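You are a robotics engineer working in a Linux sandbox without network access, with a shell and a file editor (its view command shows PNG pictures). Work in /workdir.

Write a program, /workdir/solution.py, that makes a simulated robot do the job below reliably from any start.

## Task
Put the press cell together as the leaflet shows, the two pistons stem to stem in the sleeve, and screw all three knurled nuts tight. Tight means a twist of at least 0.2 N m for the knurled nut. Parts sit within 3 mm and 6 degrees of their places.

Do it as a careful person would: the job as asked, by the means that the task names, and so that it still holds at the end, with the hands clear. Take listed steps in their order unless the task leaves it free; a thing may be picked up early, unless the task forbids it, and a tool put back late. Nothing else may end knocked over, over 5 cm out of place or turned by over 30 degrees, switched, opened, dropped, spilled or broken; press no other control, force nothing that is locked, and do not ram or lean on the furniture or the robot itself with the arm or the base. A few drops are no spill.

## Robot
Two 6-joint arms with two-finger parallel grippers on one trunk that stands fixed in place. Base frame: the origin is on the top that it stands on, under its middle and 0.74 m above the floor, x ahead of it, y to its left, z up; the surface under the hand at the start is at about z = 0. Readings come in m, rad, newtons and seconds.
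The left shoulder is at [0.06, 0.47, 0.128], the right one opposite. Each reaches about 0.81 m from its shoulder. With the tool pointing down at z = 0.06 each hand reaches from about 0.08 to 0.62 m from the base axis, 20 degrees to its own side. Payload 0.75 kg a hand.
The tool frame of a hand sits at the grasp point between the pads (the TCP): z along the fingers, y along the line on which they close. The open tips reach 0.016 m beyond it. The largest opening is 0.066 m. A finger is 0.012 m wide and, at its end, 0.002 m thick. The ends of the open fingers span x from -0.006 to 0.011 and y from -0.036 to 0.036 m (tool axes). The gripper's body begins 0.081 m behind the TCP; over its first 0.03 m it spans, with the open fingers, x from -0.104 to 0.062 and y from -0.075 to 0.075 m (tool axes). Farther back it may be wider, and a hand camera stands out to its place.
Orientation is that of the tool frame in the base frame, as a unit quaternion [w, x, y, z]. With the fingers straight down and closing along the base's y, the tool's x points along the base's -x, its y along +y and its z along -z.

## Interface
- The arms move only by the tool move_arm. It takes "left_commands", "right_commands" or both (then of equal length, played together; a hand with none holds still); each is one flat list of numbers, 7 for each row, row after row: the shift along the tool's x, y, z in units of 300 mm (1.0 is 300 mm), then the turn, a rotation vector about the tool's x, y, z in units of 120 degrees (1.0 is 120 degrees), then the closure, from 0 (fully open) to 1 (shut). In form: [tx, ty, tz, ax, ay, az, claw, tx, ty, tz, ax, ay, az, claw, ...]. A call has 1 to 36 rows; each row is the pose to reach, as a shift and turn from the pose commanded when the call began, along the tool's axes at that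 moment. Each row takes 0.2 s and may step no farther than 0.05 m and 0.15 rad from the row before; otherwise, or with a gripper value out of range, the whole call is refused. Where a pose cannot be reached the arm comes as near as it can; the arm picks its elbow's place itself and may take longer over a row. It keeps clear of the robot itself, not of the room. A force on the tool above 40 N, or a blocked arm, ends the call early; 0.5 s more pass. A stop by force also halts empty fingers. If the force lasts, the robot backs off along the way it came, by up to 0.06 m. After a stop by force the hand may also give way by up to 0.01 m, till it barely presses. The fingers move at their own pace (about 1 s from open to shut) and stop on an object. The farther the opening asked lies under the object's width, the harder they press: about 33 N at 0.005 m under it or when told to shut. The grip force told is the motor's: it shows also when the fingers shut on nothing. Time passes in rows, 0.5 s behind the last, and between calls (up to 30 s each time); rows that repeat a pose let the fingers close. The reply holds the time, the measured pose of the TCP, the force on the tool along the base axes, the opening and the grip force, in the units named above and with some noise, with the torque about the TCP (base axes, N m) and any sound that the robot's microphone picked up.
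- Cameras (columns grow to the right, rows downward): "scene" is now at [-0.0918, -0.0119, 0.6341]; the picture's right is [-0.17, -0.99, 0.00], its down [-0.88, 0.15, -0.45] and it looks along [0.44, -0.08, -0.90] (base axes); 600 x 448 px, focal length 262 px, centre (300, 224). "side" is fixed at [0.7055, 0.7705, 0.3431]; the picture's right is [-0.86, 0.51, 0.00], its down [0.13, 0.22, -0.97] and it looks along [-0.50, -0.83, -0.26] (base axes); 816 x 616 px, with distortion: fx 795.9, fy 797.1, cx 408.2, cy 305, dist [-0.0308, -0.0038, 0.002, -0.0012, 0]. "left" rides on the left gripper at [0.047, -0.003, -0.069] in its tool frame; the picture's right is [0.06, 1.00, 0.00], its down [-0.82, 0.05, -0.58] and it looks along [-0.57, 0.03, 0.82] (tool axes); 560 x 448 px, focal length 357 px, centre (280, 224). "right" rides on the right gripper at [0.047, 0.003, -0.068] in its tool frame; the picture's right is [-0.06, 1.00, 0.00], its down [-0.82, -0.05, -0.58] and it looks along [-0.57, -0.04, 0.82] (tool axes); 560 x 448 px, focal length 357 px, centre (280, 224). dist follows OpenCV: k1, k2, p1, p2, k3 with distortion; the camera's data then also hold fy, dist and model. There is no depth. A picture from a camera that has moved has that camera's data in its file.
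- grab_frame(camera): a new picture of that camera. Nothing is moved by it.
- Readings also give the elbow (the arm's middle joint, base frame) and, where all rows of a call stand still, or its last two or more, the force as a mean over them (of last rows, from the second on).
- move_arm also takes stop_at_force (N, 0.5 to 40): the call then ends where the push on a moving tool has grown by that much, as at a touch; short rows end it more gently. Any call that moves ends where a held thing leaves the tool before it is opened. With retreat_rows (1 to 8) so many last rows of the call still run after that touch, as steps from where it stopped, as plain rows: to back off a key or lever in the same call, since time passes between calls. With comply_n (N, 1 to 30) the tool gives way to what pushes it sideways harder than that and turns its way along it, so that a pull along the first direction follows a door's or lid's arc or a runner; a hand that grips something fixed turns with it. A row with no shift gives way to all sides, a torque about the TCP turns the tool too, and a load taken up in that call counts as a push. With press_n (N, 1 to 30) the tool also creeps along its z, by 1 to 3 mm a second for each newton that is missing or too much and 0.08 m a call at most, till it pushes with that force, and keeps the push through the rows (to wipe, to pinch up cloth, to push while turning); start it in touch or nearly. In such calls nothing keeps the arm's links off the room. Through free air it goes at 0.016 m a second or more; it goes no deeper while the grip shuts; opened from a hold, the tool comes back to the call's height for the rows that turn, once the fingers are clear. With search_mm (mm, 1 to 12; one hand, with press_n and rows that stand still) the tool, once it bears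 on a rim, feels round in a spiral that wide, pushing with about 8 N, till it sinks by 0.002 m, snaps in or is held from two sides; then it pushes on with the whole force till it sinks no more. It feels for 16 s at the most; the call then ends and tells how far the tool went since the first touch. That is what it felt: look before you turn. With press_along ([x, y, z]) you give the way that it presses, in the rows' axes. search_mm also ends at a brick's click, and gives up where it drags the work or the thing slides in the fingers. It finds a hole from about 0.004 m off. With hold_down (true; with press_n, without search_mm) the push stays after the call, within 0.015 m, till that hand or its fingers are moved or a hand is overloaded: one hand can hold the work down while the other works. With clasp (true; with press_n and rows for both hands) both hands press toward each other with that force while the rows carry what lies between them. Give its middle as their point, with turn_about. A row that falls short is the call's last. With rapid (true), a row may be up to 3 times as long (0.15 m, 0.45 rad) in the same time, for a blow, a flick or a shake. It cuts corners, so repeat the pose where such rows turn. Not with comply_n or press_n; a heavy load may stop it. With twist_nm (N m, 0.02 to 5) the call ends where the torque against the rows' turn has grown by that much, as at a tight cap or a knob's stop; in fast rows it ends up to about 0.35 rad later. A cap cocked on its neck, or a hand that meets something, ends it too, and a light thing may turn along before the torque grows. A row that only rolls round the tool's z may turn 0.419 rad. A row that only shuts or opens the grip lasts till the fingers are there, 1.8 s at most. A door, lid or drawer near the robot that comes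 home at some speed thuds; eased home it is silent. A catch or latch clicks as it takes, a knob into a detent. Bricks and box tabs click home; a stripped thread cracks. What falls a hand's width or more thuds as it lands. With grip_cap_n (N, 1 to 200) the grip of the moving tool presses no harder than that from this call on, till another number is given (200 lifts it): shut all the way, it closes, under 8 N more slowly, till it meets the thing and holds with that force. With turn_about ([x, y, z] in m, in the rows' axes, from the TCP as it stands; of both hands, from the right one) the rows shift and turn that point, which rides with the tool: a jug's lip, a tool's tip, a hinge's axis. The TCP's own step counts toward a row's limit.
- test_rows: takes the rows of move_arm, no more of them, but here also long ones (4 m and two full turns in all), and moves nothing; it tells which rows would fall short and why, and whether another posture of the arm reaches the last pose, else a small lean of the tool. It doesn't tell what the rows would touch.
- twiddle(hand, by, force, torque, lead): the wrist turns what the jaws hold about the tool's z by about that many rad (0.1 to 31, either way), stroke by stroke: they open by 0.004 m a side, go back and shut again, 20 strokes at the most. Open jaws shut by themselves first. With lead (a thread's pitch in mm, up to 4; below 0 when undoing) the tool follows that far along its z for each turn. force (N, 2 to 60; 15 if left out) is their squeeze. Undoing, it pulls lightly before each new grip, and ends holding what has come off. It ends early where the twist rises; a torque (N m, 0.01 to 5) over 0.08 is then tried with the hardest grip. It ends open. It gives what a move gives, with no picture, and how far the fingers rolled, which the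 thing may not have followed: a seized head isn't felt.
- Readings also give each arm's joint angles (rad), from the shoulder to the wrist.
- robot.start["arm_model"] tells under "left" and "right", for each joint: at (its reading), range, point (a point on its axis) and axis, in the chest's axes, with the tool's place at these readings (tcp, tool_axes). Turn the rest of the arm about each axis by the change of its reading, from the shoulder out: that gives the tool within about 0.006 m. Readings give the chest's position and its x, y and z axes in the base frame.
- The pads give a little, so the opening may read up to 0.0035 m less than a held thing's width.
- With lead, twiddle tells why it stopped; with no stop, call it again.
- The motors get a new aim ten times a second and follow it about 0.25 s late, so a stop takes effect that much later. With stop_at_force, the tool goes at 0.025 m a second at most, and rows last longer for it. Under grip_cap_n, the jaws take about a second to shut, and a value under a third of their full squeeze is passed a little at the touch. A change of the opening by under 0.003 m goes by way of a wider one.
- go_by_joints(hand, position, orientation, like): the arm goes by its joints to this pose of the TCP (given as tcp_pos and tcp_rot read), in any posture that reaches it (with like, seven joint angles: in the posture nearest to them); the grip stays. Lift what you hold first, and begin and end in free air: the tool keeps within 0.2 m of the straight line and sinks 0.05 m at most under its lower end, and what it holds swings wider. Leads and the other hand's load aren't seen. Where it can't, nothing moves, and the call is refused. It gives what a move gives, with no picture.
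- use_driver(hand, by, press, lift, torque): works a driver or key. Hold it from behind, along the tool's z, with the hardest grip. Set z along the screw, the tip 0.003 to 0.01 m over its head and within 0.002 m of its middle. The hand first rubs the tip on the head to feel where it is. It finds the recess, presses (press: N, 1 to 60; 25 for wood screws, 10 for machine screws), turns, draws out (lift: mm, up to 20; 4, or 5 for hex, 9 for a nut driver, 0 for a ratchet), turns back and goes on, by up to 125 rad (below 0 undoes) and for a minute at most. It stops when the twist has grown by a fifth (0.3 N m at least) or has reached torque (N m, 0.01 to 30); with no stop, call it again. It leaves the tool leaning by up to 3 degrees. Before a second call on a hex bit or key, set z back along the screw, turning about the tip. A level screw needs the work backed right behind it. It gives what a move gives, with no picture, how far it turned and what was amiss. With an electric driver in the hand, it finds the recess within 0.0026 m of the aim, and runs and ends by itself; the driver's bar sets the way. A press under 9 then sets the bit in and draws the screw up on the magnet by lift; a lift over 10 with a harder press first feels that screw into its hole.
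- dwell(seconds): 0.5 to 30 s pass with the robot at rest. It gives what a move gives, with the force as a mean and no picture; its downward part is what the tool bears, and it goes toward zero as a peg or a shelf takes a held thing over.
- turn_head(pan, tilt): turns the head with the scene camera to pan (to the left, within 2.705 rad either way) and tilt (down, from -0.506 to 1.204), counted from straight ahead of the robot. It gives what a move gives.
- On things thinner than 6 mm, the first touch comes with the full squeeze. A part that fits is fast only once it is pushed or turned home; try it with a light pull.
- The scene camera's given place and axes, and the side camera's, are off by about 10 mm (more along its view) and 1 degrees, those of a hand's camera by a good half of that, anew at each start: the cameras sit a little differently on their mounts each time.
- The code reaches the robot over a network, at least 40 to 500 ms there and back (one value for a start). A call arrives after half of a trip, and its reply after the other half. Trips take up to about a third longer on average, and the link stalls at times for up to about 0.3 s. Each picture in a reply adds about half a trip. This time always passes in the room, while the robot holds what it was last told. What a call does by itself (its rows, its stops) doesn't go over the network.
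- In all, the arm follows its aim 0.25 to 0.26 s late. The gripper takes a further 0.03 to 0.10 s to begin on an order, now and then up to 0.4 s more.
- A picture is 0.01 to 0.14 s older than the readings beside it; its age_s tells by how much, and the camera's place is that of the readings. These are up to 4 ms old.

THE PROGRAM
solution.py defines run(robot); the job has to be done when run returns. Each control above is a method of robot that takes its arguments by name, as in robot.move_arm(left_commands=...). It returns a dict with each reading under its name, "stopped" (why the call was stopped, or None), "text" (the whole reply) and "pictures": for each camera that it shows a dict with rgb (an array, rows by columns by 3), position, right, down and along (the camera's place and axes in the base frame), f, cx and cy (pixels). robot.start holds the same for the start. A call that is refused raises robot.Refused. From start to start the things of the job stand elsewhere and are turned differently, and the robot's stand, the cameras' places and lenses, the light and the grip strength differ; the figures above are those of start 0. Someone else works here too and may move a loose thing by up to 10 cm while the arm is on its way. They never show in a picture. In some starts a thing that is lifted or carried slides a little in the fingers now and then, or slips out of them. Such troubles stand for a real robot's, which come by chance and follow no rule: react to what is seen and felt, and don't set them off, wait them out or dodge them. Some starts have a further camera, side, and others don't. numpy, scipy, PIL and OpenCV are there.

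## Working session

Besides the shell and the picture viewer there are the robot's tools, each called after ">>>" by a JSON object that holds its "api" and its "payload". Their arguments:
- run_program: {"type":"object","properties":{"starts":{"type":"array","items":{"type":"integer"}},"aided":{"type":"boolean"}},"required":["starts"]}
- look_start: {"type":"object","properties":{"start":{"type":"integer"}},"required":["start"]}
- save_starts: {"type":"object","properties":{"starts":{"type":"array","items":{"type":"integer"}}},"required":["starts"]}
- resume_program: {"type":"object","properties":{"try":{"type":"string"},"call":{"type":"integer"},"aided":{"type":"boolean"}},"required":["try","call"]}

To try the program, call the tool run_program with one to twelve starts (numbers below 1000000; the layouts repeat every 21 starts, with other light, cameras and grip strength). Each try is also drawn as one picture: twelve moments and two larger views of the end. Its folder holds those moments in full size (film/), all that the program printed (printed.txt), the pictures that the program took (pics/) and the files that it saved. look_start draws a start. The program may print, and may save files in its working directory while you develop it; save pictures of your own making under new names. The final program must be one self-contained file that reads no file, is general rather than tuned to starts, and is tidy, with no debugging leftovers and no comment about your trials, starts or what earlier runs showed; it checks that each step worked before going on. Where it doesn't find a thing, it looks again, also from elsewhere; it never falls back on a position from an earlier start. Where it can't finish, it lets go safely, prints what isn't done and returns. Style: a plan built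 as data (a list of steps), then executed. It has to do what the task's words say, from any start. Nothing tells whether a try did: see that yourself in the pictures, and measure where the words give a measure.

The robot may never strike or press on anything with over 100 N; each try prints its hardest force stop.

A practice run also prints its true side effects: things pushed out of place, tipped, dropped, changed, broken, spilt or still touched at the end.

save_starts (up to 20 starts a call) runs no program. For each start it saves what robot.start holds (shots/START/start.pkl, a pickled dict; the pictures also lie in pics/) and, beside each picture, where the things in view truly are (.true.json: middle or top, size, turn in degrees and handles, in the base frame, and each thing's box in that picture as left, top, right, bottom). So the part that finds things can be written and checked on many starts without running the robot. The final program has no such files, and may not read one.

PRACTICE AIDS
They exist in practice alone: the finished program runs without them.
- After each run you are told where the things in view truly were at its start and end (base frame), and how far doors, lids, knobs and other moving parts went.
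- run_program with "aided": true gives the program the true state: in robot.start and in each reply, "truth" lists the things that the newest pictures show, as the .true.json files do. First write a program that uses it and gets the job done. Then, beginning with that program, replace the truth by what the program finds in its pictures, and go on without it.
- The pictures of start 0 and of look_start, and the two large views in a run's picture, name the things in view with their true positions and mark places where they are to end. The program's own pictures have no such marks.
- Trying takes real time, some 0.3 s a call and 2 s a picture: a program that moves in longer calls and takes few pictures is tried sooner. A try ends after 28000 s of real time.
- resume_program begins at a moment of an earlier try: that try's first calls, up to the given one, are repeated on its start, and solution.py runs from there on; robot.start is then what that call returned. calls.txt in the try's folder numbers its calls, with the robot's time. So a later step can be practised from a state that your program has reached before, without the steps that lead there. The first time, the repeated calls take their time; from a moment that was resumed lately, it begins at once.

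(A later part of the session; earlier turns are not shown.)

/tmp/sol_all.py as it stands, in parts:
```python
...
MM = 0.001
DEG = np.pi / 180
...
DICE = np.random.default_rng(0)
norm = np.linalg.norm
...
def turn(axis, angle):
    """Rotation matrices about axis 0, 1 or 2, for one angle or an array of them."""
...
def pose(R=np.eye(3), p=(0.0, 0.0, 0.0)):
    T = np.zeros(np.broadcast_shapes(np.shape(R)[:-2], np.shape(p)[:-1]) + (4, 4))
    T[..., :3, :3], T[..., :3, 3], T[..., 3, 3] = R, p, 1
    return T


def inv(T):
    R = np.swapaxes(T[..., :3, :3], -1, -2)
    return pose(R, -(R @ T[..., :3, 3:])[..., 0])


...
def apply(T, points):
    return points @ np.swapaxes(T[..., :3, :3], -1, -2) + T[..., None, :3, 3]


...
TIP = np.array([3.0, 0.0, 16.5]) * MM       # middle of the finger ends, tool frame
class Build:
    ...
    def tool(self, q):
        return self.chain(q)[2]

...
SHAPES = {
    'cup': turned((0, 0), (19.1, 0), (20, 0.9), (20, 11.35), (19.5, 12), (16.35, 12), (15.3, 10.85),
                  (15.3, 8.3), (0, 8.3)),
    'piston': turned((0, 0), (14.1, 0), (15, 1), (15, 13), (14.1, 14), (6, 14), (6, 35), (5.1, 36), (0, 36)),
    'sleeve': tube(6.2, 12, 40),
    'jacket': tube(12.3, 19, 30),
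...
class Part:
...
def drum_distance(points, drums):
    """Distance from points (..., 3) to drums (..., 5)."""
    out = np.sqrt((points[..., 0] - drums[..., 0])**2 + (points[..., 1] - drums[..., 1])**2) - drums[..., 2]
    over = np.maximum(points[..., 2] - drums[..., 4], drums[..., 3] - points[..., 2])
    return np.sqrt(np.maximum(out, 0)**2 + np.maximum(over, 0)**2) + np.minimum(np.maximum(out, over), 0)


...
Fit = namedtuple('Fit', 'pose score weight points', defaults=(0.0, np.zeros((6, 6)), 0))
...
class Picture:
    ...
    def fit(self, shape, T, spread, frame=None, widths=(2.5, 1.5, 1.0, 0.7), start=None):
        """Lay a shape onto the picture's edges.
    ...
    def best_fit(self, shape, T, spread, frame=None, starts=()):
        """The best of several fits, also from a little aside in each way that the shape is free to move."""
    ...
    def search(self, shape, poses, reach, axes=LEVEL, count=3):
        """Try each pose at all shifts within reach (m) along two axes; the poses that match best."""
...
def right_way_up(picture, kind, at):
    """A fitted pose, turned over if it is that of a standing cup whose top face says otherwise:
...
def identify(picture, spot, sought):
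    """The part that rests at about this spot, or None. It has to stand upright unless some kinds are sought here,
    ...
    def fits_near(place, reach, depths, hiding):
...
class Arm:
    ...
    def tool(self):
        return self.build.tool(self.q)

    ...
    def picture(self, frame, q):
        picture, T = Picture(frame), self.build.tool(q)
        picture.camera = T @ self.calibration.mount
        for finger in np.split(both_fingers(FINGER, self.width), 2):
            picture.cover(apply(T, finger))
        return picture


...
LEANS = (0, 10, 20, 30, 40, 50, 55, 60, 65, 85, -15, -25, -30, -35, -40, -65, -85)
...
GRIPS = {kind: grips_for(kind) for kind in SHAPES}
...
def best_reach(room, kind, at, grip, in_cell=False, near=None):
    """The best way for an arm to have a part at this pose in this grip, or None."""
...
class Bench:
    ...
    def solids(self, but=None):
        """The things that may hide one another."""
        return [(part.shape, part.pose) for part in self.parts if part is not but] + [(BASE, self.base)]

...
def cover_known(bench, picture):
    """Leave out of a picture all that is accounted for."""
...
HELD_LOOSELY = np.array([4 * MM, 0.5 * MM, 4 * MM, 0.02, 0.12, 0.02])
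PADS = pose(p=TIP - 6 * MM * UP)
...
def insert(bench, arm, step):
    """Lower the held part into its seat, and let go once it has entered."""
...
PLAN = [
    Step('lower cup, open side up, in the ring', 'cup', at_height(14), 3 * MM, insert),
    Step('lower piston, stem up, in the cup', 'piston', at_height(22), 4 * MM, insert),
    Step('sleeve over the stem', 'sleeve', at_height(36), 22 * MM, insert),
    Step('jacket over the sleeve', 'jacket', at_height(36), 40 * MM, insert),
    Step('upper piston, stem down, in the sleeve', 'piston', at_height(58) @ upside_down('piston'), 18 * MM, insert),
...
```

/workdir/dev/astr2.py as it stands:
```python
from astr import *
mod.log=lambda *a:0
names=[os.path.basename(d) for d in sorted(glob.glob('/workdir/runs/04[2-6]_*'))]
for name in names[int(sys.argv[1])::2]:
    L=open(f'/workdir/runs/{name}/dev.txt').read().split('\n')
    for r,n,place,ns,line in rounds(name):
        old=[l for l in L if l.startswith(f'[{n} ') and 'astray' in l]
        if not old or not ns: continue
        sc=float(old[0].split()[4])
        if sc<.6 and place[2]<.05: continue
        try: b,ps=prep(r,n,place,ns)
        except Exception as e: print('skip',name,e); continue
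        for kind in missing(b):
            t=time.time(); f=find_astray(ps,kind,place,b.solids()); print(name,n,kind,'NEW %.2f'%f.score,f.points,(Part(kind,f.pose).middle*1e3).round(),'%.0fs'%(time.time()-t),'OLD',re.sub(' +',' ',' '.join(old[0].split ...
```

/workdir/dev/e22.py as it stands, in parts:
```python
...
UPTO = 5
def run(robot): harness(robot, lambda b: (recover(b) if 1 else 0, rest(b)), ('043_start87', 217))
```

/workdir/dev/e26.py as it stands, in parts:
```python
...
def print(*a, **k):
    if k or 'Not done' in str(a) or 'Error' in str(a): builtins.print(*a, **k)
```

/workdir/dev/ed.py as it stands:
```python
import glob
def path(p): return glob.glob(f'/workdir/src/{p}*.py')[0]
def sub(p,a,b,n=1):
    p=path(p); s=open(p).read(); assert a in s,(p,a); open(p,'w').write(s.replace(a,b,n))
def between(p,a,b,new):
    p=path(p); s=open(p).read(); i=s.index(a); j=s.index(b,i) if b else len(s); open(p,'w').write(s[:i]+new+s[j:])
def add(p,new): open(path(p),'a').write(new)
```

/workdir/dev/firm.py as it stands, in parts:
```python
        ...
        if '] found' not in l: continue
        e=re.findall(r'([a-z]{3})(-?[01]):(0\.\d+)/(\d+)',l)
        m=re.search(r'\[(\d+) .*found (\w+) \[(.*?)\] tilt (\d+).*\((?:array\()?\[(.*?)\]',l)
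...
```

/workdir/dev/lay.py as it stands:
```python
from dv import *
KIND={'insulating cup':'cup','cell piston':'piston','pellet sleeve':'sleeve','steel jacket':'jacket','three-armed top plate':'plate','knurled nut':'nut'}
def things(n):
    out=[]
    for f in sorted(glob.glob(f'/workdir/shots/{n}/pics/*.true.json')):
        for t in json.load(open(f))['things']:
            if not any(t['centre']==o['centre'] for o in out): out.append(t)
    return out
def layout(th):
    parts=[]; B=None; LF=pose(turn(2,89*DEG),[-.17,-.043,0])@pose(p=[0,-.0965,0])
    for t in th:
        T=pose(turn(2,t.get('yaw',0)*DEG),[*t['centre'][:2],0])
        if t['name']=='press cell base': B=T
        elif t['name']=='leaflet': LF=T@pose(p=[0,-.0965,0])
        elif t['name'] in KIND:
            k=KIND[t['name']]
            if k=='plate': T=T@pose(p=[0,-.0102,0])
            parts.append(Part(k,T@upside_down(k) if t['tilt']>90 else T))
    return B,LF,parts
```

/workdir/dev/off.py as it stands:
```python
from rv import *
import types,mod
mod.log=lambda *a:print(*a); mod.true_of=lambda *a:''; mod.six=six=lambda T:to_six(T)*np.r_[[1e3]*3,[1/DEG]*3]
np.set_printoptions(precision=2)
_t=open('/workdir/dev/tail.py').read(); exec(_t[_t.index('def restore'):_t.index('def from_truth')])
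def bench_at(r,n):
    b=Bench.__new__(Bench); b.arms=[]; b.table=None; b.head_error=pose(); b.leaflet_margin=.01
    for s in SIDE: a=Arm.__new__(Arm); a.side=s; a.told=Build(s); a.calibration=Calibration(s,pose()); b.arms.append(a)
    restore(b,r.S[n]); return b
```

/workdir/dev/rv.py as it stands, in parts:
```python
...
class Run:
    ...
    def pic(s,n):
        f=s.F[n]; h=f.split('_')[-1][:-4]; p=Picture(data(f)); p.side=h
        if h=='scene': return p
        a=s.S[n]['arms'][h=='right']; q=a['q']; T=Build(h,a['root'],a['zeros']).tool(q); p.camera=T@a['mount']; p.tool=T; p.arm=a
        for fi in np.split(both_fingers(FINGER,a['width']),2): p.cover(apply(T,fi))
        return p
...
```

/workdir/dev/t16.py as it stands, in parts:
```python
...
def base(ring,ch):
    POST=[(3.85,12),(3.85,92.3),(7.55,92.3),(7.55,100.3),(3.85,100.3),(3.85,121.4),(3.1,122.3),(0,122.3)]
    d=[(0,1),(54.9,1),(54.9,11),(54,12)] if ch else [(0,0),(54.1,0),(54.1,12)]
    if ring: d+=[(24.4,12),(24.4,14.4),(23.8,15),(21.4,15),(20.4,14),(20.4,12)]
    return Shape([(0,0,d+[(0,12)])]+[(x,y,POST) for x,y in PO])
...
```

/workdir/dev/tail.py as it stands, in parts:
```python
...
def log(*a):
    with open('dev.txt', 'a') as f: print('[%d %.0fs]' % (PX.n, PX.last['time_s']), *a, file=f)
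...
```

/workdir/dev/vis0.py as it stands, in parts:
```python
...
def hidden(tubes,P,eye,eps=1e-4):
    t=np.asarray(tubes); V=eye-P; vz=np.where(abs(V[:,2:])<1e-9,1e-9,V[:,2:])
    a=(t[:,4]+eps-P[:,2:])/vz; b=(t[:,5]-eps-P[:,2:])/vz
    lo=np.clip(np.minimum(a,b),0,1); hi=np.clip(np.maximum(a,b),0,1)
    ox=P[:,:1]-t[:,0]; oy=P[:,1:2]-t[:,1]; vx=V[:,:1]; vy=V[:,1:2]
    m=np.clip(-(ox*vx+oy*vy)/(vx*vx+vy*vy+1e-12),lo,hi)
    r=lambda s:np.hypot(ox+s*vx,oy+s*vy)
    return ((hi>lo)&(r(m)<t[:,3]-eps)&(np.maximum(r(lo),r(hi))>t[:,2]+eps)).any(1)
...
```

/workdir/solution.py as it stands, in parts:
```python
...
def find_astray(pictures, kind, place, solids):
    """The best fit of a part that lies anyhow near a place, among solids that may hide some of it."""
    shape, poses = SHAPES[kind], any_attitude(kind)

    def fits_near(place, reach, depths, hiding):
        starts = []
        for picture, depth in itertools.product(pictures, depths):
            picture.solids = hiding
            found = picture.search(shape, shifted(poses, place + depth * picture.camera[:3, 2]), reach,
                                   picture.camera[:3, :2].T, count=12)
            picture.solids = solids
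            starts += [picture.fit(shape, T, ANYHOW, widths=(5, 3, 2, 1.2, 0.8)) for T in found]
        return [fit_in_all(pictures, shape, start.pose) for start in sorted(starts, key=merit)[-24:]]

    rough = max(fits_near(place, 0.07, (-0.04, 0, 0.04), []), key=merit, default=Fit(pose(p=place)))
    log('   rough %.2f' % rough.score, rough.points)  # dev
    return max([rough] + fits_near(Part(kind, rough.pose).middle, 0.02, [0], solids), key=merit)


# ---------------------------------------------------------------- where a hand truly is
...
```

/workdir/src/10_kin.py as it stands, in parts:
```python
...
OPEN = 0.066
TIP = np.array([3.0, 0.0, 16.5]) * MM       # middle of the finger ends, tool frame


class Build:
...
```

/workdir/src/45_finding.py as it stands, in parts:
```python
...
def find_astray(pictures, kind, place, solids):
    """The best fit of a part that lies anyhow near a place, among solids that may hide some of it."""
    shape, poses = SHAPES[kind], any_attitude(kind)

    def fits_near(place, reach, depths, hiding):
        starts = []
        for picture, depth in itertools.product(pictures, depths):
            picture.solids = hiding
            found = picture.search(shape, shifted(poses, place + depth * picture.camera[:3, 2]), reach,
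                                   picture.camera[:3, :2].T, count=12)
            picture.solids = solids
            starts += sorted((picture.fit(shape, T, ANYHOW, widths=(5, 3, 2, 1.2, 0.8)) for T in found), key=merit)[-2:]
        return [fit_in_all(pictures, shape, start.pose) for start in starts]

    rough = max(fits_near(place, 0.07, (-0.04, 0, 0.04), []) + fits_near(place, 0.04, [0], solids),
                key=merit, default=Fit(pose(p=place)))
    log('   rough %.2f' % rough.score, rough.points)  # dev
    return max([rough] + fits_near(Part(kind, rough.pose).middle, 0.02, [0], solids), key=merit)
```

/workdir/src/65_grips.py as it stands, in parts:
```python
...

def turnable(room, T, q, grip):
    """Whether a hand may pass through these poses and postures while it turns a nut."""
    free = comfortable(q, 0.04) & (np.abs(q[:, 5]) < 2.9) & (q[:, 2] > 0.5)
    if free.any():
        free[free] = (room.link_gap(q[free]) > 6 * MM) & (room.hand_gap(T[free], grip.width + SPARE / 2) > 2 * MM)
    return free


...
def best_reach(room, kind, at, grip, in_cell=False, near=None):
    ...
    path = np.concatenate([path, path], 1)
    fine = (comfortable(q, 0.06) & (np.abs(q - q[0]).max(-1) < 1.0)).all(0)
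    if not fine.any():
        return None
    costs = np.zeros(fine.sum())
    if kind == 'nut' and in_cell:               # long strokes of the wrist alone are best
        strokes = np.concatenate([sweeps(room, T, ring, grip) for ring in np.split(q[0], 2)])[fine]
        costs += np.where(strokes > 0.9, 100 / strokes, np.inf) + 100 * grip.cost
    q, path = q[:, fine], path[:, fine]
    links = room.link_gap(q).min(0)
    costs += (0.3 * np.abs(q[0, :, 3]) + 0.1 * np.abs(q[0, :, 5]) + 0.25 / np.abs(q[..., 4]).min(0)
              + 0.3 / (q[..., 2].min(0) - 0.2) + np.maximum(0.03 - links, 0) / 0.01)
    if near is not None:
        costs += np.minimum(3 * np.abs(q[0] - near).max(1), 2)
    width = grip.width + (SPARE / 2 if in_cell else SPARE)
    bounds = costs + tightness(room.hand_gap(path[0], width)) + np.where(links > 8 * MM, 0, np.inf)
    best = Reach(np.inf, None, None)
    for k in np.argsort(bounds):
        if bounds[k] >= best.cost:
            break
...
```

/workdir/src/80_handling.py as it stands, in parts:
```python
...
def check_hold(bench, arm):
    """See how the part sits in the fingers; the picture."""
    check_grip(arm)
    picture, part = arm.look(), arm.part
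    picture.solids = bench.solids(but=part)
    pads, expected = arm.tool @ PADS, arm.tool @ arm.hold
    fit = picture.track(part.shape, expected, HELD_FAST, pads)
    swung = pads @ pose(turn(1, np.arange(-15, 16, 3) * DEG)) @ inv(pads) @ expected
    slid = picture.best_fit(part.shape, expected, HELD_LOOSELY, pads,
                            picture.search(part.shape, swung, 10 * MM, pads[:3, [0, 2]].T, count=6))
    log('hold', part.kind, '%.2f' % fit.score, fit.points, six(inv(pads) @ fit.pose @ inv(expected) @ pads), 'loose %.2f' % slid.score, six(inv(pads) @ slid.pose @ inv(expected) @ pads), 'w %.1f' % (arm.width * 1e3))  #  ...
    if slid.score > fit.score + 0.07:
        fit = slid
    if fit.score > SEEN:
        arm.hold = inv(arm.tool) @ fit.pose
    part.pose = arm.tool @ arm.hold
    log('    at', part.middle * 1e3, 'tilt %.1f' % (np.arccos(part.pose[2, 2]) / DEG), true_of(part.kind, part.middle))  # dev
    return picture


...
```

View /workdir/v/a.png

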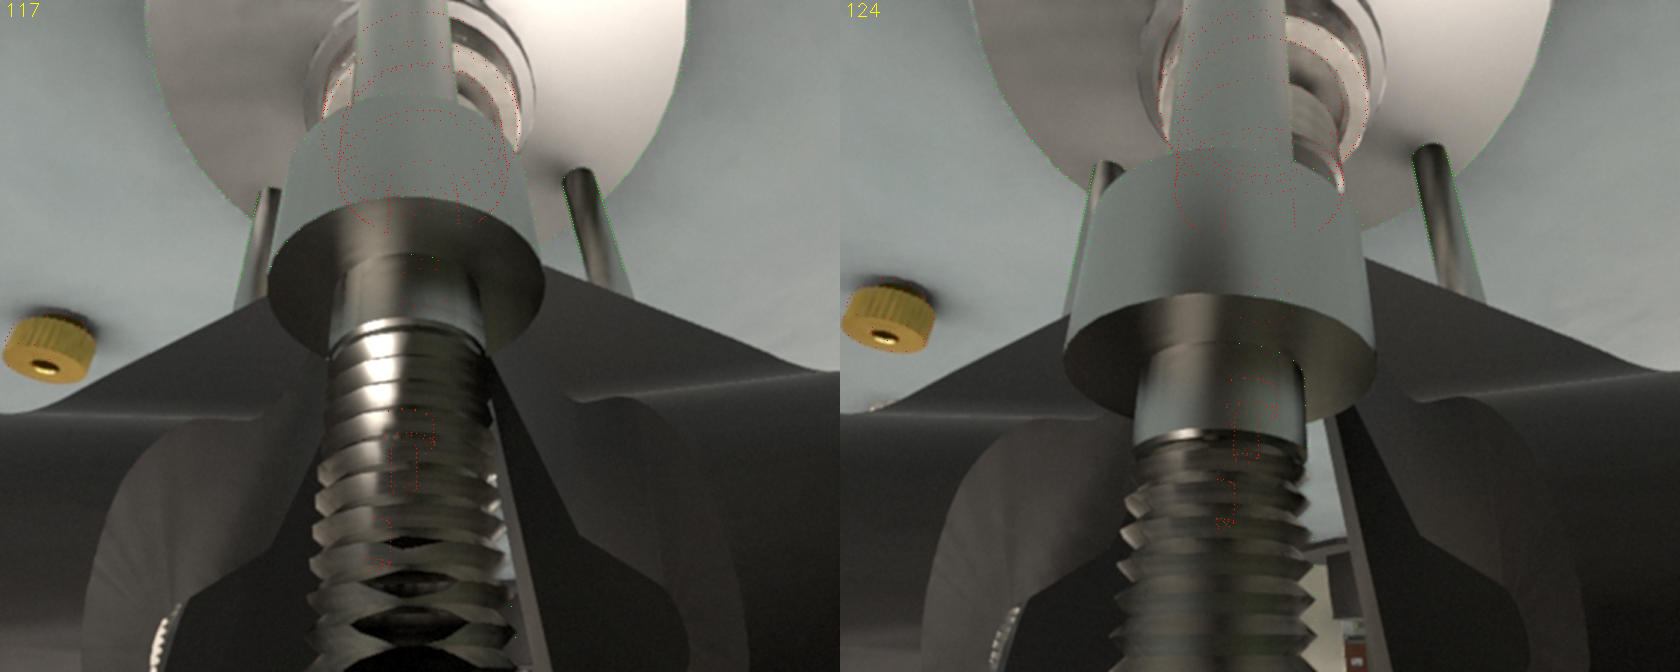

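```bash
cd /workdir; python3 - <<'E'
import re,glob,collections,numpy as np
P=collections.defaultdict(list)
for f in sorted(glob.glob('/workdir/runs/0[34]*/dev.txt')):
    leg=''
    for l in open(f):
        if '] leg' in l: leg=re.search(r'grip \S+ \S+',l)[0]
        m=re.search(r'\] hold (\w+) (\S+) (\d+) .*loose (\S+)',l)
        if not m: continue
        P[m[1]].append(int(m[3]))
        if int(m[3])<(45 if m[1]!='nut' else 20): print(f.split('/')[-2],leg,re.sub(' +',' ',l.strip())[:150])
for k,v in P.items(): print(k,len(v),np.percentile(v,[1,5,25,50]))
E
cat /tmp/as0.txt /tmp/as1.txt
```

```text
030_start16 grip 0 -40 [183 405s] hold piston 0.71 43 [-0.8 0. -0.4 0. 0.1 0. ] loose 0.70 [-0.8 0. -0.4 0.2 0.1 0.2] w 10.9
031_start56 grip 3 20 [115 248s] hold piston 0.00 0 [ 0. -0. -0. -0. -0. -0.] loose 0.00 [ 0. -0. -0. -0. -0. -0.] w 10.7
035_start79 grip 3 20 [158 327s] hold piston 0.76 30 [ 0.1 -0. 0.1 0.1 -0. -0. ] loose 0.76 [ 0.2 -0. 0.1 0.1 -0.4 -0. ] w 11.2
035_start80 grip 3 20 [134 285s] hold piston 0.82 40 [ 0. -0.1 0. -0.1 0.2 0.1] loose 0.82 [-0.3 -0.1 0.7 -0.2 0.6 0.1] w 11.1
043_start91 grip 3 20 [141 323s] hold piston 0.81 28 [ 0. -0. -0.1 0. 0.1 -0. ] loose 0.80 [ 0.6 -0.1 -1.8 0.2 -0.2 -0.1] w 10.9
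043_start92 grip 3 20 [131 293s] hold piston 0.62 13 [ 0.1 -0. 0. 0. 0. -0. ] loose 0.61 [ 0.1 -0. -0.4 0.1 -0. -0. ] w 10.9
043_start94 grip 3 20 [141 372s] hold piston 0.00 0 [ 0. 0. -0. -0. -0. -0.] loose 0.69 [ 1.1 0.3 -5.6 -1.2 7.6 0.4] w 10.9
046_start106 grip 3 20 [117 270s] hold piston 0.00 0 [ 0. -0. -0. -0. 0. -0.] loose 0.68 [ 2.1 0.3 -1.9 -1. 4.6 0.4] w 11.2
046_start107 grip 0 30 [212 458s] hold sleeve 0.80 44 [ 0. 0. 0.2 0.1 -0.1 -0. ] loose 0.82 [ 0.1 0. 0.2 0.1 -0.6 -0.1] w 22.8
cup 440 [107.12 129.9  147.75 168.  ]
piston 511 [31. 57. 80. 99.]
sleeve 197 [ 76.4 102.  127.  145. ]
jacket 189 [138.16 200.8  235.   252.  ]
plate 177 [152.  168.8 184.  200. ]
nut 662 [34.61 43.   47.   49.  ]
043_start88 385 plate NEW 0.48 1086 [457. -65.  30.] 91s OLD 0.58 1007 [443.5 -2.8 0. ] tilt 47 (array([ 328., -244., 23.]), 16, -125.0)
043_start88 404 plate NEW 0.85 1460 [ 322. -239.   20.] 91s OLD 0.85 1460 [ 322.2 -239.1 20.3] tilt 16 (array([ 328., -244., 23.]), 16, -125.0)
043_start88 476 plate NEW 0.64 808 [486. -85.  21.] 85s OLD 0.63 937 [483.8 -55.1 1.1] tilt 49 (array([ 328., -244., 23.]), 16, -125.0)
043_start88 500 plate NEW 0.87 1660 [ 322. -239.   20.] 80s OLD 0.87 1660 [ 322.1 -239.3 20.3] tilt 17 (array([ 328., -244., 23.]), 16, -125.0)
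043_start88 575 plate NEW 0.68 1183 [389.  -5.  37.] 82s OLD 0.68 1157 [389.1 4.3 32.8] tilt 41 (array([ 328., -244., 23.]), 16, -125.0)
043_start88 656 plate NEW 0.52 1199 [410.  11.  17.] 85s OLD 0.58 1007 [418. 12.1 10.4] tilt 43 (array([ 328., -244., 23.]), 16, -125.0)
042_start83 329 cup NEW 0.76 431 [269.  94.  35.] 38s OLD 0.77 419 [269.1 94.2 34.5] tilt 91 (array([273., 92., 34.]), 90, 171.0)
043_start91 337 cup NEW 0.72 576 [228. -59.  20.] 37s OLD 0.72 591 [228.1 -59.4 19.8] tilt 2 (array([229., -63., 20.]), 0, -162.0)
043_start93 200 sleeve NEW 0.65 25 [135. -80. -15.] 25s OLD 0.78 415 [ 47.5 -24.7 20.9] tilt 1 (array([ 57., -24., 20.]), 180, -42.0)
043_start93 272 sleeve NEW 0.65 61 [145. -78.  -6.] 27s OLD 0.31 385 [ 150.1 -151.2 148.2] tilt 59 (array([ 57., -24., 20.]), 180, -42.0)
043_start93 449 sleeve NEW 0.55 42 [145. -83.   6.] 26s OLD 0.24 598 [100.3 -69.8 123.5] tilt 10 (array([ 57., -24., 20.]), 180, -42.0)
043_start93 614 sleeve NEW 0.64 27 [  90. -103.   -2.] 25s OLD 0.22 438 [ 100.2 -143.1 122.4] tilt 76 (array([ 57., -24., 20.]), 180, -42.0)
043_start93 790 sleeve NEW 0.79 25 [ 111. -141.  -14.] 24s OLD 0.27 493 [ 96. -64.7 121.9] tilt 92 (array([ 57., -24., 20.]), 180, -42.0)
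043_start93 959 sleeve NEW 0.45 87 [ 90. -94.  -2.] 25s OLD 0.72 26 [ 97.5 -123.7 -19.2] tilt 44 (array([ 57., -24., 20.]), 180, -42.0)
043_start93 1133 sleeve NEW 0.75 27 [ 104. -131.  -20.] 22s OLD 0.26 481 [ 91.7 -172.1 120.2] tilt 79 (array([ 57., -24., 20.]), 180, -42.0)
043_start93 1295 sleeve NEW 0.57 34 [156. -91. -11.] 22s OLD 0.48 93 [144.6 -83.2 4.5] tilt 61 (array([ 57., -24., 20.]), 180, -42.0)
043_start93 1463 sleeve NEW 0.37 77 [135. -80.   6.] 22s OLD 0.28 481 [144.8 -80.4 128. ] tilt 8 (array([ 57., -24., 20.]), 180, -42.0)
043_start93 1638 sleeve NEW 0.42 71 [143. -79.  -7.] 21s OLD 0.56 43 [134.2 -74.1 -8.2] tilt 28 (array([ 57., -24., 20.]), 180, -42.0)
043_start93 1762 sleeve NEW 0.50 42 [ 160. -105.   -0.] 22s OLD 0.74 287 [ 47.2 -24.5 20.5] tilt 1 (array([ 57., -24., 20.]), 180, -42.0)
046_start103 308 piston NEW 0.73 317 [269.  59.  76.] 29s OLD 0.45 495 [358.6 128.2 51.1] tilt 6 (array([269., 54., 40.]), 0, 38.0)
046_start103 478 piston NEW 0.75 277 [269.  59.  76.] 31s OLD 0.54 373 [367.6 129.7 33.4] tilt 4 (array([269., 54., 40.]), 0, 38.0)
046_start105 303 piston NEW 0.81 316 [ 259. -127.   76.] 30s OLD 0.81 315 [ 259.1 -126.6 75.8] tilt 179 (array([ 256., -129., 76.]), 180, -86.0)
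046_start105 584 nut NEW 0.79 306 [ 257. -169.  131.] 22s OLD 0.80 303 [ 256.9 -168.5 130.6] tilt 1 (array([ 253., -171., 130.]), 0, 50.0)
046_start107 373 cup NEW 0.80 460 [157. -66.  96.] 32s OLD 0.79 460 [157.3 -66.1 95.6] tilt 180 (array([162., -67., 96.]), 180, -93.0)
046_start107 481 plate NEW 0.83 1493 [158. -65. 108.] 96s OLD 0.83 1495 [157.6 -64.6 108. ] tilt 0 (array([170., -71., 108.]), 0, -124.0)
```

```bash
kill -- -$(cat /tmp/bash_jobs.1000/0b0ead970f47/pid) 2>/dev/null; pkill -f astr2.py; cd /workdir/dev && cat > /tmp/ed3.py <<'E'
import sys; sys.path.insert(0,'/workdir/dev')
from ed import *
between('45','    rough = max(fits_near(place, 0.07','', '''    rough = max(fits_near(place, 0.07, (-0.04, 0, 0.04), []), key=merit, default=Fit(pose(p=place)))
    log('   rough %.2f' % rough.score, rough.points)  # dev
    return max([rough, *fits_near(Part(kind, rough.pose).middle, 0.02, [0], solids),
                *fits_near(place, 0.04, [0], solids)], key=merit)
''')
sub('80','''    if slid.score > fit.score + 0.07:
''','''    if slid.score > fit.score + 0.07 and slid.points > 25:
''')
sub('65','''    q, path = q[:, fine], path[:, fine]
''','''    q, path = q[:, fine], path[:, fine]
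    if in_cell:
        costs += 4 * hidden(room, path[0])
''')
sub('65','''def turnable(''','''def hidden(room, T):
    """How badly (0 to 1) a post blocks the camera's view of the fingers at each tool pose."""
    line = apply(T, np.linspace(EYE, (EYE + TIP) / 2, 12))
    return np.clip(1 - drum_distance(line[..., None, :], room.tall_drums).min((1, 2)) / (8 * MM), 0, 1)


def turnable(''')
sub('10','''TIP = np.array([3.0, 0.0, 16.5]) * MM       # middle of the finger ends, tool frame
''','''TIP = np.array([3.0, 0.0, 16.5]) * MM       # middle of the finger ends, tool frame
EYE = np.array([47.0, 0.0, -69.0]) * MM     # the hand's camera, roughly
''')
E
python3 /tmp/ed3.py; cat > h106.py <<'E'
from off import *
for name,n in (('046_start106',117),('043_start94',141),('031_start56',115),('043_start92',131),('043_start91',141),('035_start79',158)):
    r=Run(name); b=bench_at(r,n); arm=[a for a in b.arms if a.part][0]; part=arm.part; picture=r.pic(n); picture.solids=b.solids(but=part)
    pads, expected = arm.tool @ PADS, arm.tool @ r.S[n-1]['arms'][arm.side=='right']['hold']
    swung = pads @ pose(turn(1, np.arange(-15, 16, 3) * DEG)) @ inv(pads) @ expected
    slid = picture.best_fit(part.shape, expected, HELD_LOOSELY, pads, picture.search(part.shape, swung, 10 * MM, pads[:3, [0, 2]].T, count=6))
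    room=b.room(arm); print(name,'%.2f'%slid.score,slid.points,hidden(room,arm.tool[None]))
    for a in b.arms:
      room=b.room(a,without=part,alone=True)
      print('  ',a.side,[(k//len(LEANS),LEANS[k%len(LEANS)],round(float(x.cost+g.cost/2),1),round(float(hidden(room,x.tool[None])[0]),1)) for k,g in enumerate(GRIPS['piston']) for x in [best_reach(room,'piston',b.base@PLAN[1].seat,g,True)] if x])
E
timeout 300 python3 h106.py
```

```text
046_start106 0.70 16 [1.]
   left []
   right [(0, 50, 12.9, 1.0), (0, 55, 12.8, 1.0), (1, 50, 12.3, 0.9), (1, 55, 10.4, 0.9), (1, 60, 10.9, 0.9), (1, 65, 11.4, 0.9), (3, 20, 9.4, 1.0), (3, 50, 13.1, 1.0), (3, 55, 14.1, 1.0), (3, -15, 5.1, 0.0)]
043_start94 0.72 21 [1.]
   left [(1, 55, 10.4, 0.9), (1, 60, 9.9, 0.9), (1, 65, 9.9, 0.9)]
   right [(0, 50, 11.7, 1.0), (0, 55, 11.0, 1.0), (0, 60, 11.3, 1.0), (0, 65, 11.5, 1.0), (1, 50, 10.0, 0.3), (1, 55, 9.1, 0.9), (1, 60, 9.2, 0.9), (1, 65, 9.2, 0.9), (3, 20, 9.5, 1.0), (3, 50, 11.7, 1.0), (3, 55, 12.3, 1.0), (3, 60, 11.9, 1.0), (3, -15, 5.0, 0.0)]
031_start56 0.00 0 [1.]
   left [(0, 50, 12.9, 1.0), (0, 55, 12.8, 1.0), (0, 60, 13.6, 1.0), (0, 65, 11.9, 1.0), (1, 50, 10.2, 0.3), (1, 55, 9.7, 0.9), (1, 60, 9.5, 0.9), (1, 65, 9.4, 0.9), (3, 20, 9.5, 1.0), (3, 50, 13.2, 1.0), (3, 55, 14.3, 1.0), (3, -15, 5.3, 0.0)]
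   right [(0, 65, 13.2, 1.0), (1, 50, 10.5, 0.3), (1, 55, 10.0, 0.9), (1, 60, 9.8, 0.9), (1, 65, 9.7, 0.9), (3, 20, 9.7, 1.0), (3, 50, 12.8, 1.0)]
043_start92 0.68 18 [1.]
   left [(0, 50, 11.8, 1.0), (0, 55, 11.3, 1.0), (0, 60, 11.6, 1.0), (0, 65, 11.7, 1.0), (1, 50, 10.3, 0.3), (1, 55, 9.2, 0.9), (1, 60, 9.3, 0.9), (1, 65, 9.3, 0.9), (3, 20, 9.5, 1.0), (3, 50, 11.9, 1.0), (3, 55, 12.6, 1.0), (3, 60, 12.1, 1.0), (3, -15, 5.2, 0.0)]
   right []
043_start91 0.82 31 [1.]
   left [(0, 50, 12.1, 1.0), (0, 55, 11.6, 1.0), (0, 60, 11.9, 1.0), (0, 65, 11.9, 1.0), (1, 50, 12.1, 0.9), (1, 55, 9.7, 0.9), (1, 60, 9.6, 0.9), (1, 65, 9.5, 0.9), (3, 20, 9.5, 1.0), (3, 50, 12.3, 1.0), (3, 55, 12.9, 1.0), (3, 60, 12.4, 1.0), (3, -15, 5.5, 0.0)]
   right [(0, 50, 12.9, 1.0), (0, 55, 12.9, 1.0), (0, 60, 13.7, 1.0), (0, 65, 11.9, 1.0), (1, 50, 10.6, 0.3), (1, 55, 9.9, 0.9), (1, 60, 9.5, 0.9), (1, 65, 9.4, 0.9), (3, 20, 9.4, 1.0), (3, 50, 13.3, 1.0), (3, 55, 14.4, 1.0), (3, 65, 13.1, 1.0), (3, -15, 5.3, 0.0)]
035_start79 0.81 43 [1.]
   left [(0, 50, 12.0, 1.0), (0, 55, 11.5, 1.0), (0, 60, 11.8, 1.0), (0, 65, 13.1, 1.0), (1, 50, 10.9, 0.3), (1, 55, 9.7, 0.9), (1, 60, 9.6, 0.9), (1, 65, 9.9, 0.9), (3, 20, 9.8, 1.0), (3, 50, 12.1, 1.0), (3, 55, 12.8, 1.0), (3, 60, 12.5, 1.0), (3, -15, 6.6, 0.0)]
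   right [(0, 50, 12.9, 1.0), (0, 55, 12.6, 1.0), (0, 60, 13.2, 1.0), (0, 65, 13.6, 1.0), (1, 50, 10.4, 0.3), (1, 55, 10.2, 0.9), (1, 60, 10.6, 0.9), (1, 65, 11.0, 0.9), (3, 20, 9.4, 1.0), (3, 50, 13.0, 1.0), (3, 55, 13.9, 1.0), (3, 60, 14.0, 1.0), (3, -15, 5.1, 0.0)]
```

```bash
cd /workdir/dev && python3 - <<'E'
from ed import *
sub('65','''    """How badly (0 to 1) a post blocks the camera's view of the fingers at each tool pose."""
    line = apply(T, np.linspace(EYE, (EYE + TIP) / 2, 12))
''','''    """How badly (0 to 1) a post right before the camera blocks its view of the fingers, at each tool pose."""
    line = apply(T, np.linspace(EYE, EYE + (TIP - EYE) / 3, 9))
''')
E
timeout 300 python3 h106.py | cut -c1-330; cat plan_all.py
```

```text
046_start106 0.70 16 [1.]
   left []
   right [(0, 50, 8.9, 0.0), (0, 55, 8.8, 0.0), (1, 50, 8.7, 0.0), (1, 55, 6.7, 0.0), (1, 60, 7.2, 0.0), (1, 65, 7.7, 0.0), (3, 20, 9.4, 1.0), (3, 50, 9.1, 0.0), (3, 55, 10.1, 0.0), (3, -15, 5.1, 0.0)]
043_start94 0.72 21 [1.]
   left [(1, 55, 6.7, 0.0), (1, 60, 6.3, 0.0), (1, 65, 6.2, 0.0)]
   right [(0, 50, 7.7, 0.0), (0, 55, 7.0, 0.0), (0, 60, 7.3, 0.0), (0, 65, 7.5, 0.0), (1, 50, 8.0, 0.0), (1, 55, 5.5, 0.0), (1, 60, 5.6, 0.0), (1, 65, 5.6, 0.0), (3, 20, 9.5, 1.0), (3, 50, 7.7, 0.0), (3, 55, 8.3, 0.0), (3, 60, 7.9, 0.0), (3, -15, 5.0, 0.0)]
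031_start56 0.00 0 [1.]
   left [(0, 50, 8.9, 0.0), (0, 55, 8.8, 0.0), (0, 60, 9.6, 0.0), (0, 65, 7.9, 0.0), (1, 50, 8.4, 0.0), (1, 55, 6.1, 0.0), (1, 60, 5.9, 0.0), (1, 65, 5.8, 0.0), (3, 20, 9.5, 1.0), (3, 50, 9.2, 0.0), (3, 55, 10.3, 0.0), (3, -15, 5.3, 0.0)]
   right [(0, 65, 9.2, 0.0), (1, 50, 8.8, 0.0), (1, 55, 6.4, 0.0), (1, 60, 6.2, 0.0), (1, 65, 6.1, 0.0), (3, 20, 9.7, 1.0), (3, 50, 8.8, 0.0)]
043_start92 0.68 18 [1.]
   left [(0, 50, 7.8, 0.0), (0, 55, 7.3, 0.0), (0, 60, 7.6, 0.0), (0, 65, 7.7, 0.0), (1, 50, 8.0, 0.0), (1, 55, 5.6, 0.0), (1, 60, 5.7, 0.0), (1, 65, 5.7, 0.0), (3, 20, 9.5, 1.0), (3, 50, 7.9, 0.0), (3, 55, 8.6, 0.0), (3, 60, 8.1, 0.0), (3, -15, 5.2, 0.0)]
   right []
043_start91 0.82 31 [1.]
   left [(0, 50, 8.1, 0.0), (0, 55, 7.6, 0.0), (0, 60, 7.9, 0.0), (0, 65, 7.9, 0.0), (1, 50, 8.5, 0.0), (1, 55, 6.0, 0.0), (1, 60, 5.9, 0.0), (1, 65, 5.9, 0.0), (3, 20, 9.5, 1.0), (3, 50, 8.3, 0.0), (3, 55, 8.9, 0.0), (3, 60, 8.4, 0.0), (3, -15, 5.5, 0.0)]
   right [(0, 50, 8.9, 0.0), (0, 55, 8.9, 0.0), (0, 60, 9.7, 0.0), (0, 65, 7.9, 0.0), (1, 50, 8.5, 0.0), (1, 55, 6.2, 0.0), (1, 60, 5.9, 0.0), (1, 65, 5.8, 0.0), (3, 20, 9.4, 1.0), (3, 50, 9.3, 0.0), (3, 55, 10.4, 0.0), (3, 65, 9.1, 0.0), (3, -15, 5.3, 0.0)]
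035_start79 0.81 43 [1.]
   left [(0, 50, 8.0, 0.0), (0, 55, 7.5, 0.0), (0, 60, 7.8, 0.0), (0, 65, 9.1, 0.0), (1, 50, 8.5, 0.0), (1, 55, 6.0, 0.0), (1, 60, 6.0, 0.0), (1, 65, 6.3, 0.0), (3, 20, 9.8, 1.0), (3, 50, 8.1, 0.0), (3, 55, 8.8, 0.0), (3, 60, 8.5, 0.0), (3, -15, 6.6, 0.0)]
   right [(0, 50, 8.9, 0.0), (0, 55, 8.6, 0.0), (0, 60, 9.2, 0.0), (0, 65, 9.6, 0.0), (1, 50, 8.7, 0.0), (1, 55, 6.6, 0.0), (1, 60, 7.0, 0.0), (1, 65, 7.4, 0.0), (3, 20, 9.4, 1.0), (3, 50, 9.0, 0.0), (3, 55, 9.9, 0.0), (3, 60, 10.0, 0.0), (3, -15, 5.1, 0.0)]
from off import *
from lay import things,layout
import sys,time
mod.log=lambda *a:None
def fresh(n):
    b=Bench.__new__(Bench); b.arms=[]; b.leaflet_margin=.01
    for s in SIDE:
        a=Arm.__new__(Arm); a.side=s; a.told=Build(s); a.calibration=Calibration(s,pose()); a.q=PARKED; a.part=a.grip=a.hold=None; a.width=OPEN; b.arms.append(a)
    b.base,b.leaflet,b.parts=layout(things(n))
    b.table = cv2.convexHull((np.array([p.middle[:2] for p in b.parts] + [b.base[:2, 3], (0.06, .47), (0.06, -.47), (.16, .47), (.16, -.47)]) / MM).astype(np.float32))
    return b
def simulate(b):
    out=[]
    for st in PLAN:
        for _ in range(5):
            t=time.time()
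            try: leg=first_leg(b,st.kind,st.seat,[])
            except Trouble as e: return out+['FAIL '+str(e)]
            a,p,g=leg.arm,leg.part,leg.grip; k=[x is g for x in GRIPS[st.kind]].index(True)
            r0=best_reach(b.room(a,without=p),p.kind,p.pose,g); w0=b.room(a,margin=.002).way(PARKED,a.build.joints_near(r0.tool@STAND_OFF,r0.q),a.balls(g.width+SPARE))
            a.part,a.hold=p,g.hold; at=b.base@st.seat if leg.rest is None else leg.rest
            r1=best_reach(b.room(a),p.kind,at,g,leg.rest is None); h=GATE-lowest(st.kind,st.seat) if leg.rest is None else .045
            w1=b.room(a,margin=.002).way(a.build.joints_near(shifted(r0.tool,.045*UP),r0.q),a.build.joints_near(shifted(r1.tool,h*UP),r1.q),a.balls(g.width))
            out.append('%s%s%d/%d:%.0f,%.0f%s%s'%(st.kind[:3] if leg.rest is None else '>',a.side[0].upper(),k//len(LEANS),LEANS[k%len(LEANS)],r0.cost,r1.cost,'' if w0 else ' NOWAY0','' if w1 else ' NOWAY1'))
            a.part=None; p.pose=at
            if leg.rest is None: p.seated=True; break
        else: return out+['LOOP']
    return out
if __name__=='__main__':
    for n in map(int,sys.argv[1:]):
        t=time.time(); print(n,*simulate(fresh(n)),'%.0fs'%(time.time()-t),flush=True)
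```

```bash
cd /workdir; python3 - <<'E'
import re,glob,collections
C=collections.defaultdict(lambda:[0,0])
for f in sorted(glob.glob('/workdir/runs/0[34]*/dev.txt')):
    step=cur=None
    for l in open(f):
        if '] STEP' in l: step=' '.join(l.split()[3:5]).replace(',','')[:12]; step='nut' if step.startswith('nut') else step
        if '] leg' in l:
            cur=None
            if l.strip().endswith('None'): cur=(step,re.search(r'grip (\S+ \S+)',l)[1]); C[cur][0]+=1
        if 'INJECT' in l: cur=None
        if 'TROUBLE' in l and cur and ('insert' in l or 'screw' in l or 'check_seated' in l) and 'not in the fingers' not in l: C[cur][1]+=1; cur=None
S=collections.defaultdict(list)
for (s,g),v in C.items(): S[s].append('%s:%d/%d'%(g,v[1],v[0]))
for s,v in S.items(): print(s,' | '.join(sorted(v)))
E
cd dev; (timeout 560 python3 plan_all.py 0 1 2 3 4 5 6 7 8 9 10 > /tmp/pa0.txt 2>&1 &) ; timeout 560 python3 plan_all.py 11 12 13 14 15 16 17 18 19 20 > /tmp/pa1.txt 2>&1; sleep 10; cat /tmp/pa0.txt /tmp/pa1.txt | cut -c1-260
```

```text
lower cup 0 55:1/52 | 0 60:0/24 | 0 65:0/4
lower piston 0 65:1/1 | 1 55:0/2 | 3 -15:2/61 | 3 20:2/19
sleeve over 0 -15:0/42 | 0 -25:0/9 | 0 -30:0/3 | 0 -35:1/1 | 0 -40:0/2 | 0 20:0/3 | 0 30:0/9 | 0 50:0/1
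jacket over 0 -15:0/56 | 0 20:1/14 | 0 55:0/3 | 0 60:0/1 | 0 65:0/1
upper piston 2 -15:0/5 | 2 -30:0/24 | 2 -35:0/4 | 2 -40:0/10 | 2 -65:0/1 | 2 20:0/1 | 2 30:0/3 | 2 40:0/2 | 2 50:0/10 | 2 65:1/7
upper cup 1 -15:2/45 | 1 -25:0/5 | 1 -30:1/10 | 1 -35:0/3 | 1 0:1/1 | 1 10:0/1 | 1 20:2/14
top plate 0 0:0/8 | 0 10:0/41 | 0 30:0/7 | 0 40:0/10 | 0 50:0/1
nut 0 0:1/181 | 0 10:0/6
0 cupR0/60:3,3 pisR3/-15:2,4 sleR0/-15:2,3 jacR0/-15:2,3 >L0/-30:3,3 pisR2/-65:2,2 cupR1/-15:3,3 plaL0/40:3,3 >L0/0:2,2 nutR0/0:3,19 >L0/0:2,2 nutR0/0:3,19 >L0/-15:3,2 nutR0/0:3,19 45s
1 cupR0/55:3,4 pisR3/-15:2,4 sleR0/-15:3,3 jacR0/-15:3,3 >R0/50:3,3 pisR2/-30:3,2 cupR1/-15:3,3 plaR0/10:3,2 nutR0/0:2,19 nutR0/0:2,19 nutR0/10:3,45 28s
2 cupL0/60:3,3 pisR3/-15:2,4 sleR0/-25:3,3 jacL0/-15:2,3 >L0/-30:2,3 pisR2/-30:3,2 cupR1/-15:3,3 plaR0/10:3,3 nutR0/0:2,19 nutR0/0:2,19 >R0/-15:2,2 nutR0/0:2,19 28s
3 cupL0/55:3,4 pisR3/-15:2,5 sleL0/-15:2,3 jacL0/-15:2,3 >R0/65:2,2 pisR2/-30:2,3 cupR1/-15:3,3 plaR0/10:3,3 nutR0/0:2,20 nutR0/0:2,20 nutR0/0:3,19 25s
4 cupR0/55:3,3 pisR3/-15:2,5 sleR0/-15:2,3 jacR0/-15:2,3 >R0/-35:2,3 pisR2/-40:3,3 cupR1/-15:3,3 plaR0/10:3,3 nutR0/0:2,20 nutR0/0:2,19 nutR0/0:2,19 21s
5 cupR0/55:3,3 pisR3/-15:2,4 sleR0/-15:3,3 jacL0/-15:2,3 >R0/65:2,2 pisR2/-30:2,2 cupR1/-15:3,3 plaR0/10:3,3 nutR0/0:2,19 nutR0/0:2,30 nutR0/0:2,19 22s
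6 cupR0/55:4,4 pisR3/-15:2,4 sleR0/-25:2,2 jacR0/-15:2,3 >R0/-35:2,3 pisR2/-35:3,2 cupR1/-15:3,3 plaR0/10:3,2 nutR0/0:2,19 nutR0/0:2,19 nutR0/0:2,19 21s
7 cupL0/55:3,4 pisR3/-15:2,5 sleR0/-15:2,3 jacL0/-15:2,3 >R0/65:2,3 pisL2/-30:2,3 cupR1/-15:3,3 plaR0/10:3,3 nutR0/0:2,20 nutR0/0:2,20 nutR0/0:2,19 22s
8 cupL0/55:3,3 pisL3/-15:2,5 sleL0/-15:2,3 jacL0/-15:2,3 >R0/-30:2,3 pisL2/-30:3,3 >R1/0:3,3 cupL1/20:3,3 >R0/10:3,3 plaL0/10:3,3 >R0/0:2,3 nutL0/0:3,19 >R0/0:2,3 nutL0/0:3,19 >R0/0:2,3 nutL0/0:3,20 45s
9 cupL0/55:3,4 pisR3/-15:2,4 sleL0/-15:2,4 jacR0/-15:2,3 >R0/65:2,3 pisR2/-40:3,2 cupR1/-15:3,3 plaR0/10:3,2 nutR0/0:2,19 nutR0/0:2,19 nutR0/0:3,19 23s
10 cupR0/55:3,3 pisR3/-15:2,4 sleR0/-15:2,3 jacL0/60:2,4 >R0/-30:2,3 pisR2/-40:3,2 cupR1/-15:3,3 plaR0/10:3,3 nutR0/0:2,19 nutR0/0:3,19 >R0/-25:3,2 nutR0/0:2,19 26s
11 cupL0/60:4,3 pisL3/-15:2,4 sleL0/-15:2,3 jacL0/55:3,3 >R0/-30:2,3 pisL2/-30:3,2 cupL1/-15:3,3 plaL0/0:4,3 nutL0/0:2,19 nutL0/0:2,19 nutL0/0:3,19 25s
12 cupR0/60:3,4 pisL1/60:3,5 sleL0/-35:3,3 jacL0/60:2,3 >R0/-30:2,3 pisL2/-30:3,3 cupR1/-25:3,3 plaR0/30:4,3 >R0/0:2,2 nutL0/10:3,57 >R0/0:2,2 nutL0/0:2,20 >R0/0:3,2 nutL0/0:2,20 43s
13 cupL0/55:3,3 pisR3/-15:2,5 sleR0/-15:2,3 jacL0/-15:2,3 >R0/-30:2,3 pisL2/-30:2,3 cupR1/-15:3,3 plaR0/10:3,3 nutR0/0:2,19 nutR0/0:2,20 nutR0/0:3,19 22s
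14 cupL0/55:3,4 pisR3/-15:2,6 sleL0/-15:2,3 jacL0/-15:3,3 >R0/-30:3,3 pisL2/-30:2,3 cupR1/20:3,3 plaR0/30:4,3 nutR0/0:2,20 >R0/0:2,2 nutL0/0:3,20 >R0/0:2,2 nutL0/0:3,19 33s
15 cupR0/55:3,3 pisR3/-15:2,5 sleR0/-15:2,3 jacR0/-15:2,3 >L0/65:2,2 pisL2/-30:3,3 cupL1/-15:3,3 plaR0/10:3,3 nutL0/0:2,20 nutL0/0:2,20 nutL0/0:2,20 24s
16 cupL0/60:3,4 pisR3/-15:2,4 sleR0/-15:2,3 jacL0/-15:2,4 >R0/-40:3,3 pisR2/-30:3,2 cupR1/-15:3,3 plaR0/10:3,2 nutR0/0:2,19 nutR0/0:2,19 nutR0/0:2,19 19s
17 cupR0/55:5,3 pisR3/-15:2,4 sleR0/-15:2,3 jacR0/-15:2,3 >R0/50:3,2 pisR2/-35:2,2 cupR1/-15:3,3 plaL0/40:3,3 nutR0/0:3,19 nutR0/0:3,19 >L0/0:2,3 nutR0/0:3,19 31s
18 cupR0/55:3,3 pisR3/-15:2,5 sleR0/-15:2,3 jacR0/-15:2,3 >R0/50:3,2 pisR2/-30:2,2 cupR1/-15:3,3 plaR0/10:4,3 nutR0/0:2,19 nutR0/0:2,19 nutL0/0:3,25 24s
19 cupR0/60:3,3 pisL3/-15:2,5 sleL0/-15:2,3 jacL0/-15:2,3 >R0/-30:2,3 pisR2/65:2,3 cupR1/-15:3,3 plaR0/10:3,3 nutR0/0:2,20 >R0/-25:2,3 nutL0/0:2,20 >L0/-25:3,2 nutL0/0:2,19 39s
20 cupL0/55:3,3 pisL3/-15:3,4 sleR0/-25:2,3 jacL0/-15:3,3 >R0/-35:2,3 pisR2/-40:3,3 cupR1/-25:3,3 plaR0/40:3,3 >R0/0:2,2 nutL0/0:3,19 >R0/0:2,2 nutL0/0:3,19 >R0/0:2,2 nutL0/0:3,19 43s
```

```bash
cd /workdir/dev && cat > idall2.py <<'E'
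from off import *
import re,sys,time
mod.log=lambda*a:0
bad=0;N=0;tt=0
for d in sorted(glob.glob('/workdir/runs/03[0135]_*')+glob.glob('/workdir/runs/04[236]_*'))[int(sys.argv[1])::2]:
    name=os.path.basename(d); r=Run(name)
    for l in open(d+'/dev.txt'):
        if '] found' not in l: continue
        e=re.findall(r'([a-z]{3})(-?[01]):(0\.\d+)/(\d+)',l)
        m=re.search(r'\[(\d+) .*found (\w+) \[(.*?)\] tilt (\d+).*\((?:array\()?\[(.*?)\]\)?, (\d+)',l)
        if not m or not e: continue
        p_=np.array(m[3].split(),float); t=np.array(m[5].replace(',',' ').split(),float); ok=norm((p_-t)[:2])<25
        if ok and float(e[0][2])>.64 and int(m[4])%180==0: continue
        if name=='043_start87' and int(m[1])>230: continue
        n=int(m[1]); spot=p_*MM; spot[2]=.008; spot[:2]+=DICE.normal(0,.002,2); p=r.pic(n)
        b=bench_at(r,n); b.parts=[x for x in b.parts if norm(x.middle-spot)>.03]
        for a in b.arms: a.part=None
        cover_known(b,p)
        t0=time.time(); part=identify(p,spot,list(SHAPES)); tt+=time.time()-t0; N+=1
        if part: part.pose=right_way_up(p,part.kind,part.pose)
        tilt=part and np.arccos(part.pose[2,2])/DEG
        if not ok or not part or part.kind!=m[2] or abs(tilt-int(m[6]))>10 and not (m[2] in('sleeve','jacket') and abs(180-tilt-int(m[6]))<10): bad+=ok; print('TRUE' if ok else 'false',name,n,m[2],m[6],'->',part and part.kind,tilt and round(tilt),identify.note,flush=True)
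print(N,bad,tt/N)
E
(timeout 560 python3 idall2.py 0 > /tmp/i0.txt 2>&1 &); timeout 560 python3 idall2.py 1 > /tmp/i1.txt 2>&1; sleep 10; cat /tmp/i0.txt /tmp/i1.txt
```

```text
false 033_start63 68 cup 180 -> None None 
false 035_start68 245 cup 0 -> cup 90 cup0:0.59/25 cup0:0.57/22 jac0:0.56/15 cup-1:0.54/15 jac-0:0.53/10
false 035_start68 268 cup 0 -> cup 90 cup0:0.63/26 cup-0:0.57/21 jac-0:0.55/17 jac0:0.54/17
TRUE 035_start78 127 piston 112 -> None None 
42 1 2.1661364010402133
TRUE 030_start16 59 cup 180 -> None None 
TRUE 030_start9 55 cup 0 -> cup 90 cup0:0.53/26 cup0:0.52/24 cup0:0.52/22 pis-0:0.53/19
false 035_start79 259 piston 0 -> piston 112 pis-0:0.64/45
false 035_start81 360 cup 0 -> None None 
TRUE 046_start103 223 piston 112 -> None None 
false 046_start122 48 sleeve 0 -> nut 0 nut1:0.80/21
false 046_start122 196 cup 180 -> None None 
false 046_start122 227 cup 180 -> None None 
false 046_start122 242 cup 180 -> None None 
false 046_start122 257 cup 180 -> None None 
false 046_start122 269 cup 180 -> None None 
false 046_start122 286 cup 180 -> None None 
false 046_start122 303 cup 180 -> None None 
false 046_start122 318 cup 180 -> None None 
false 046_start122 335 cup 180 -> None None 
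false 046_start122 718 cup 0 -> None None 
false 046_start99 263 cup 0 -> None None 
51 3 2.189143746506934
```

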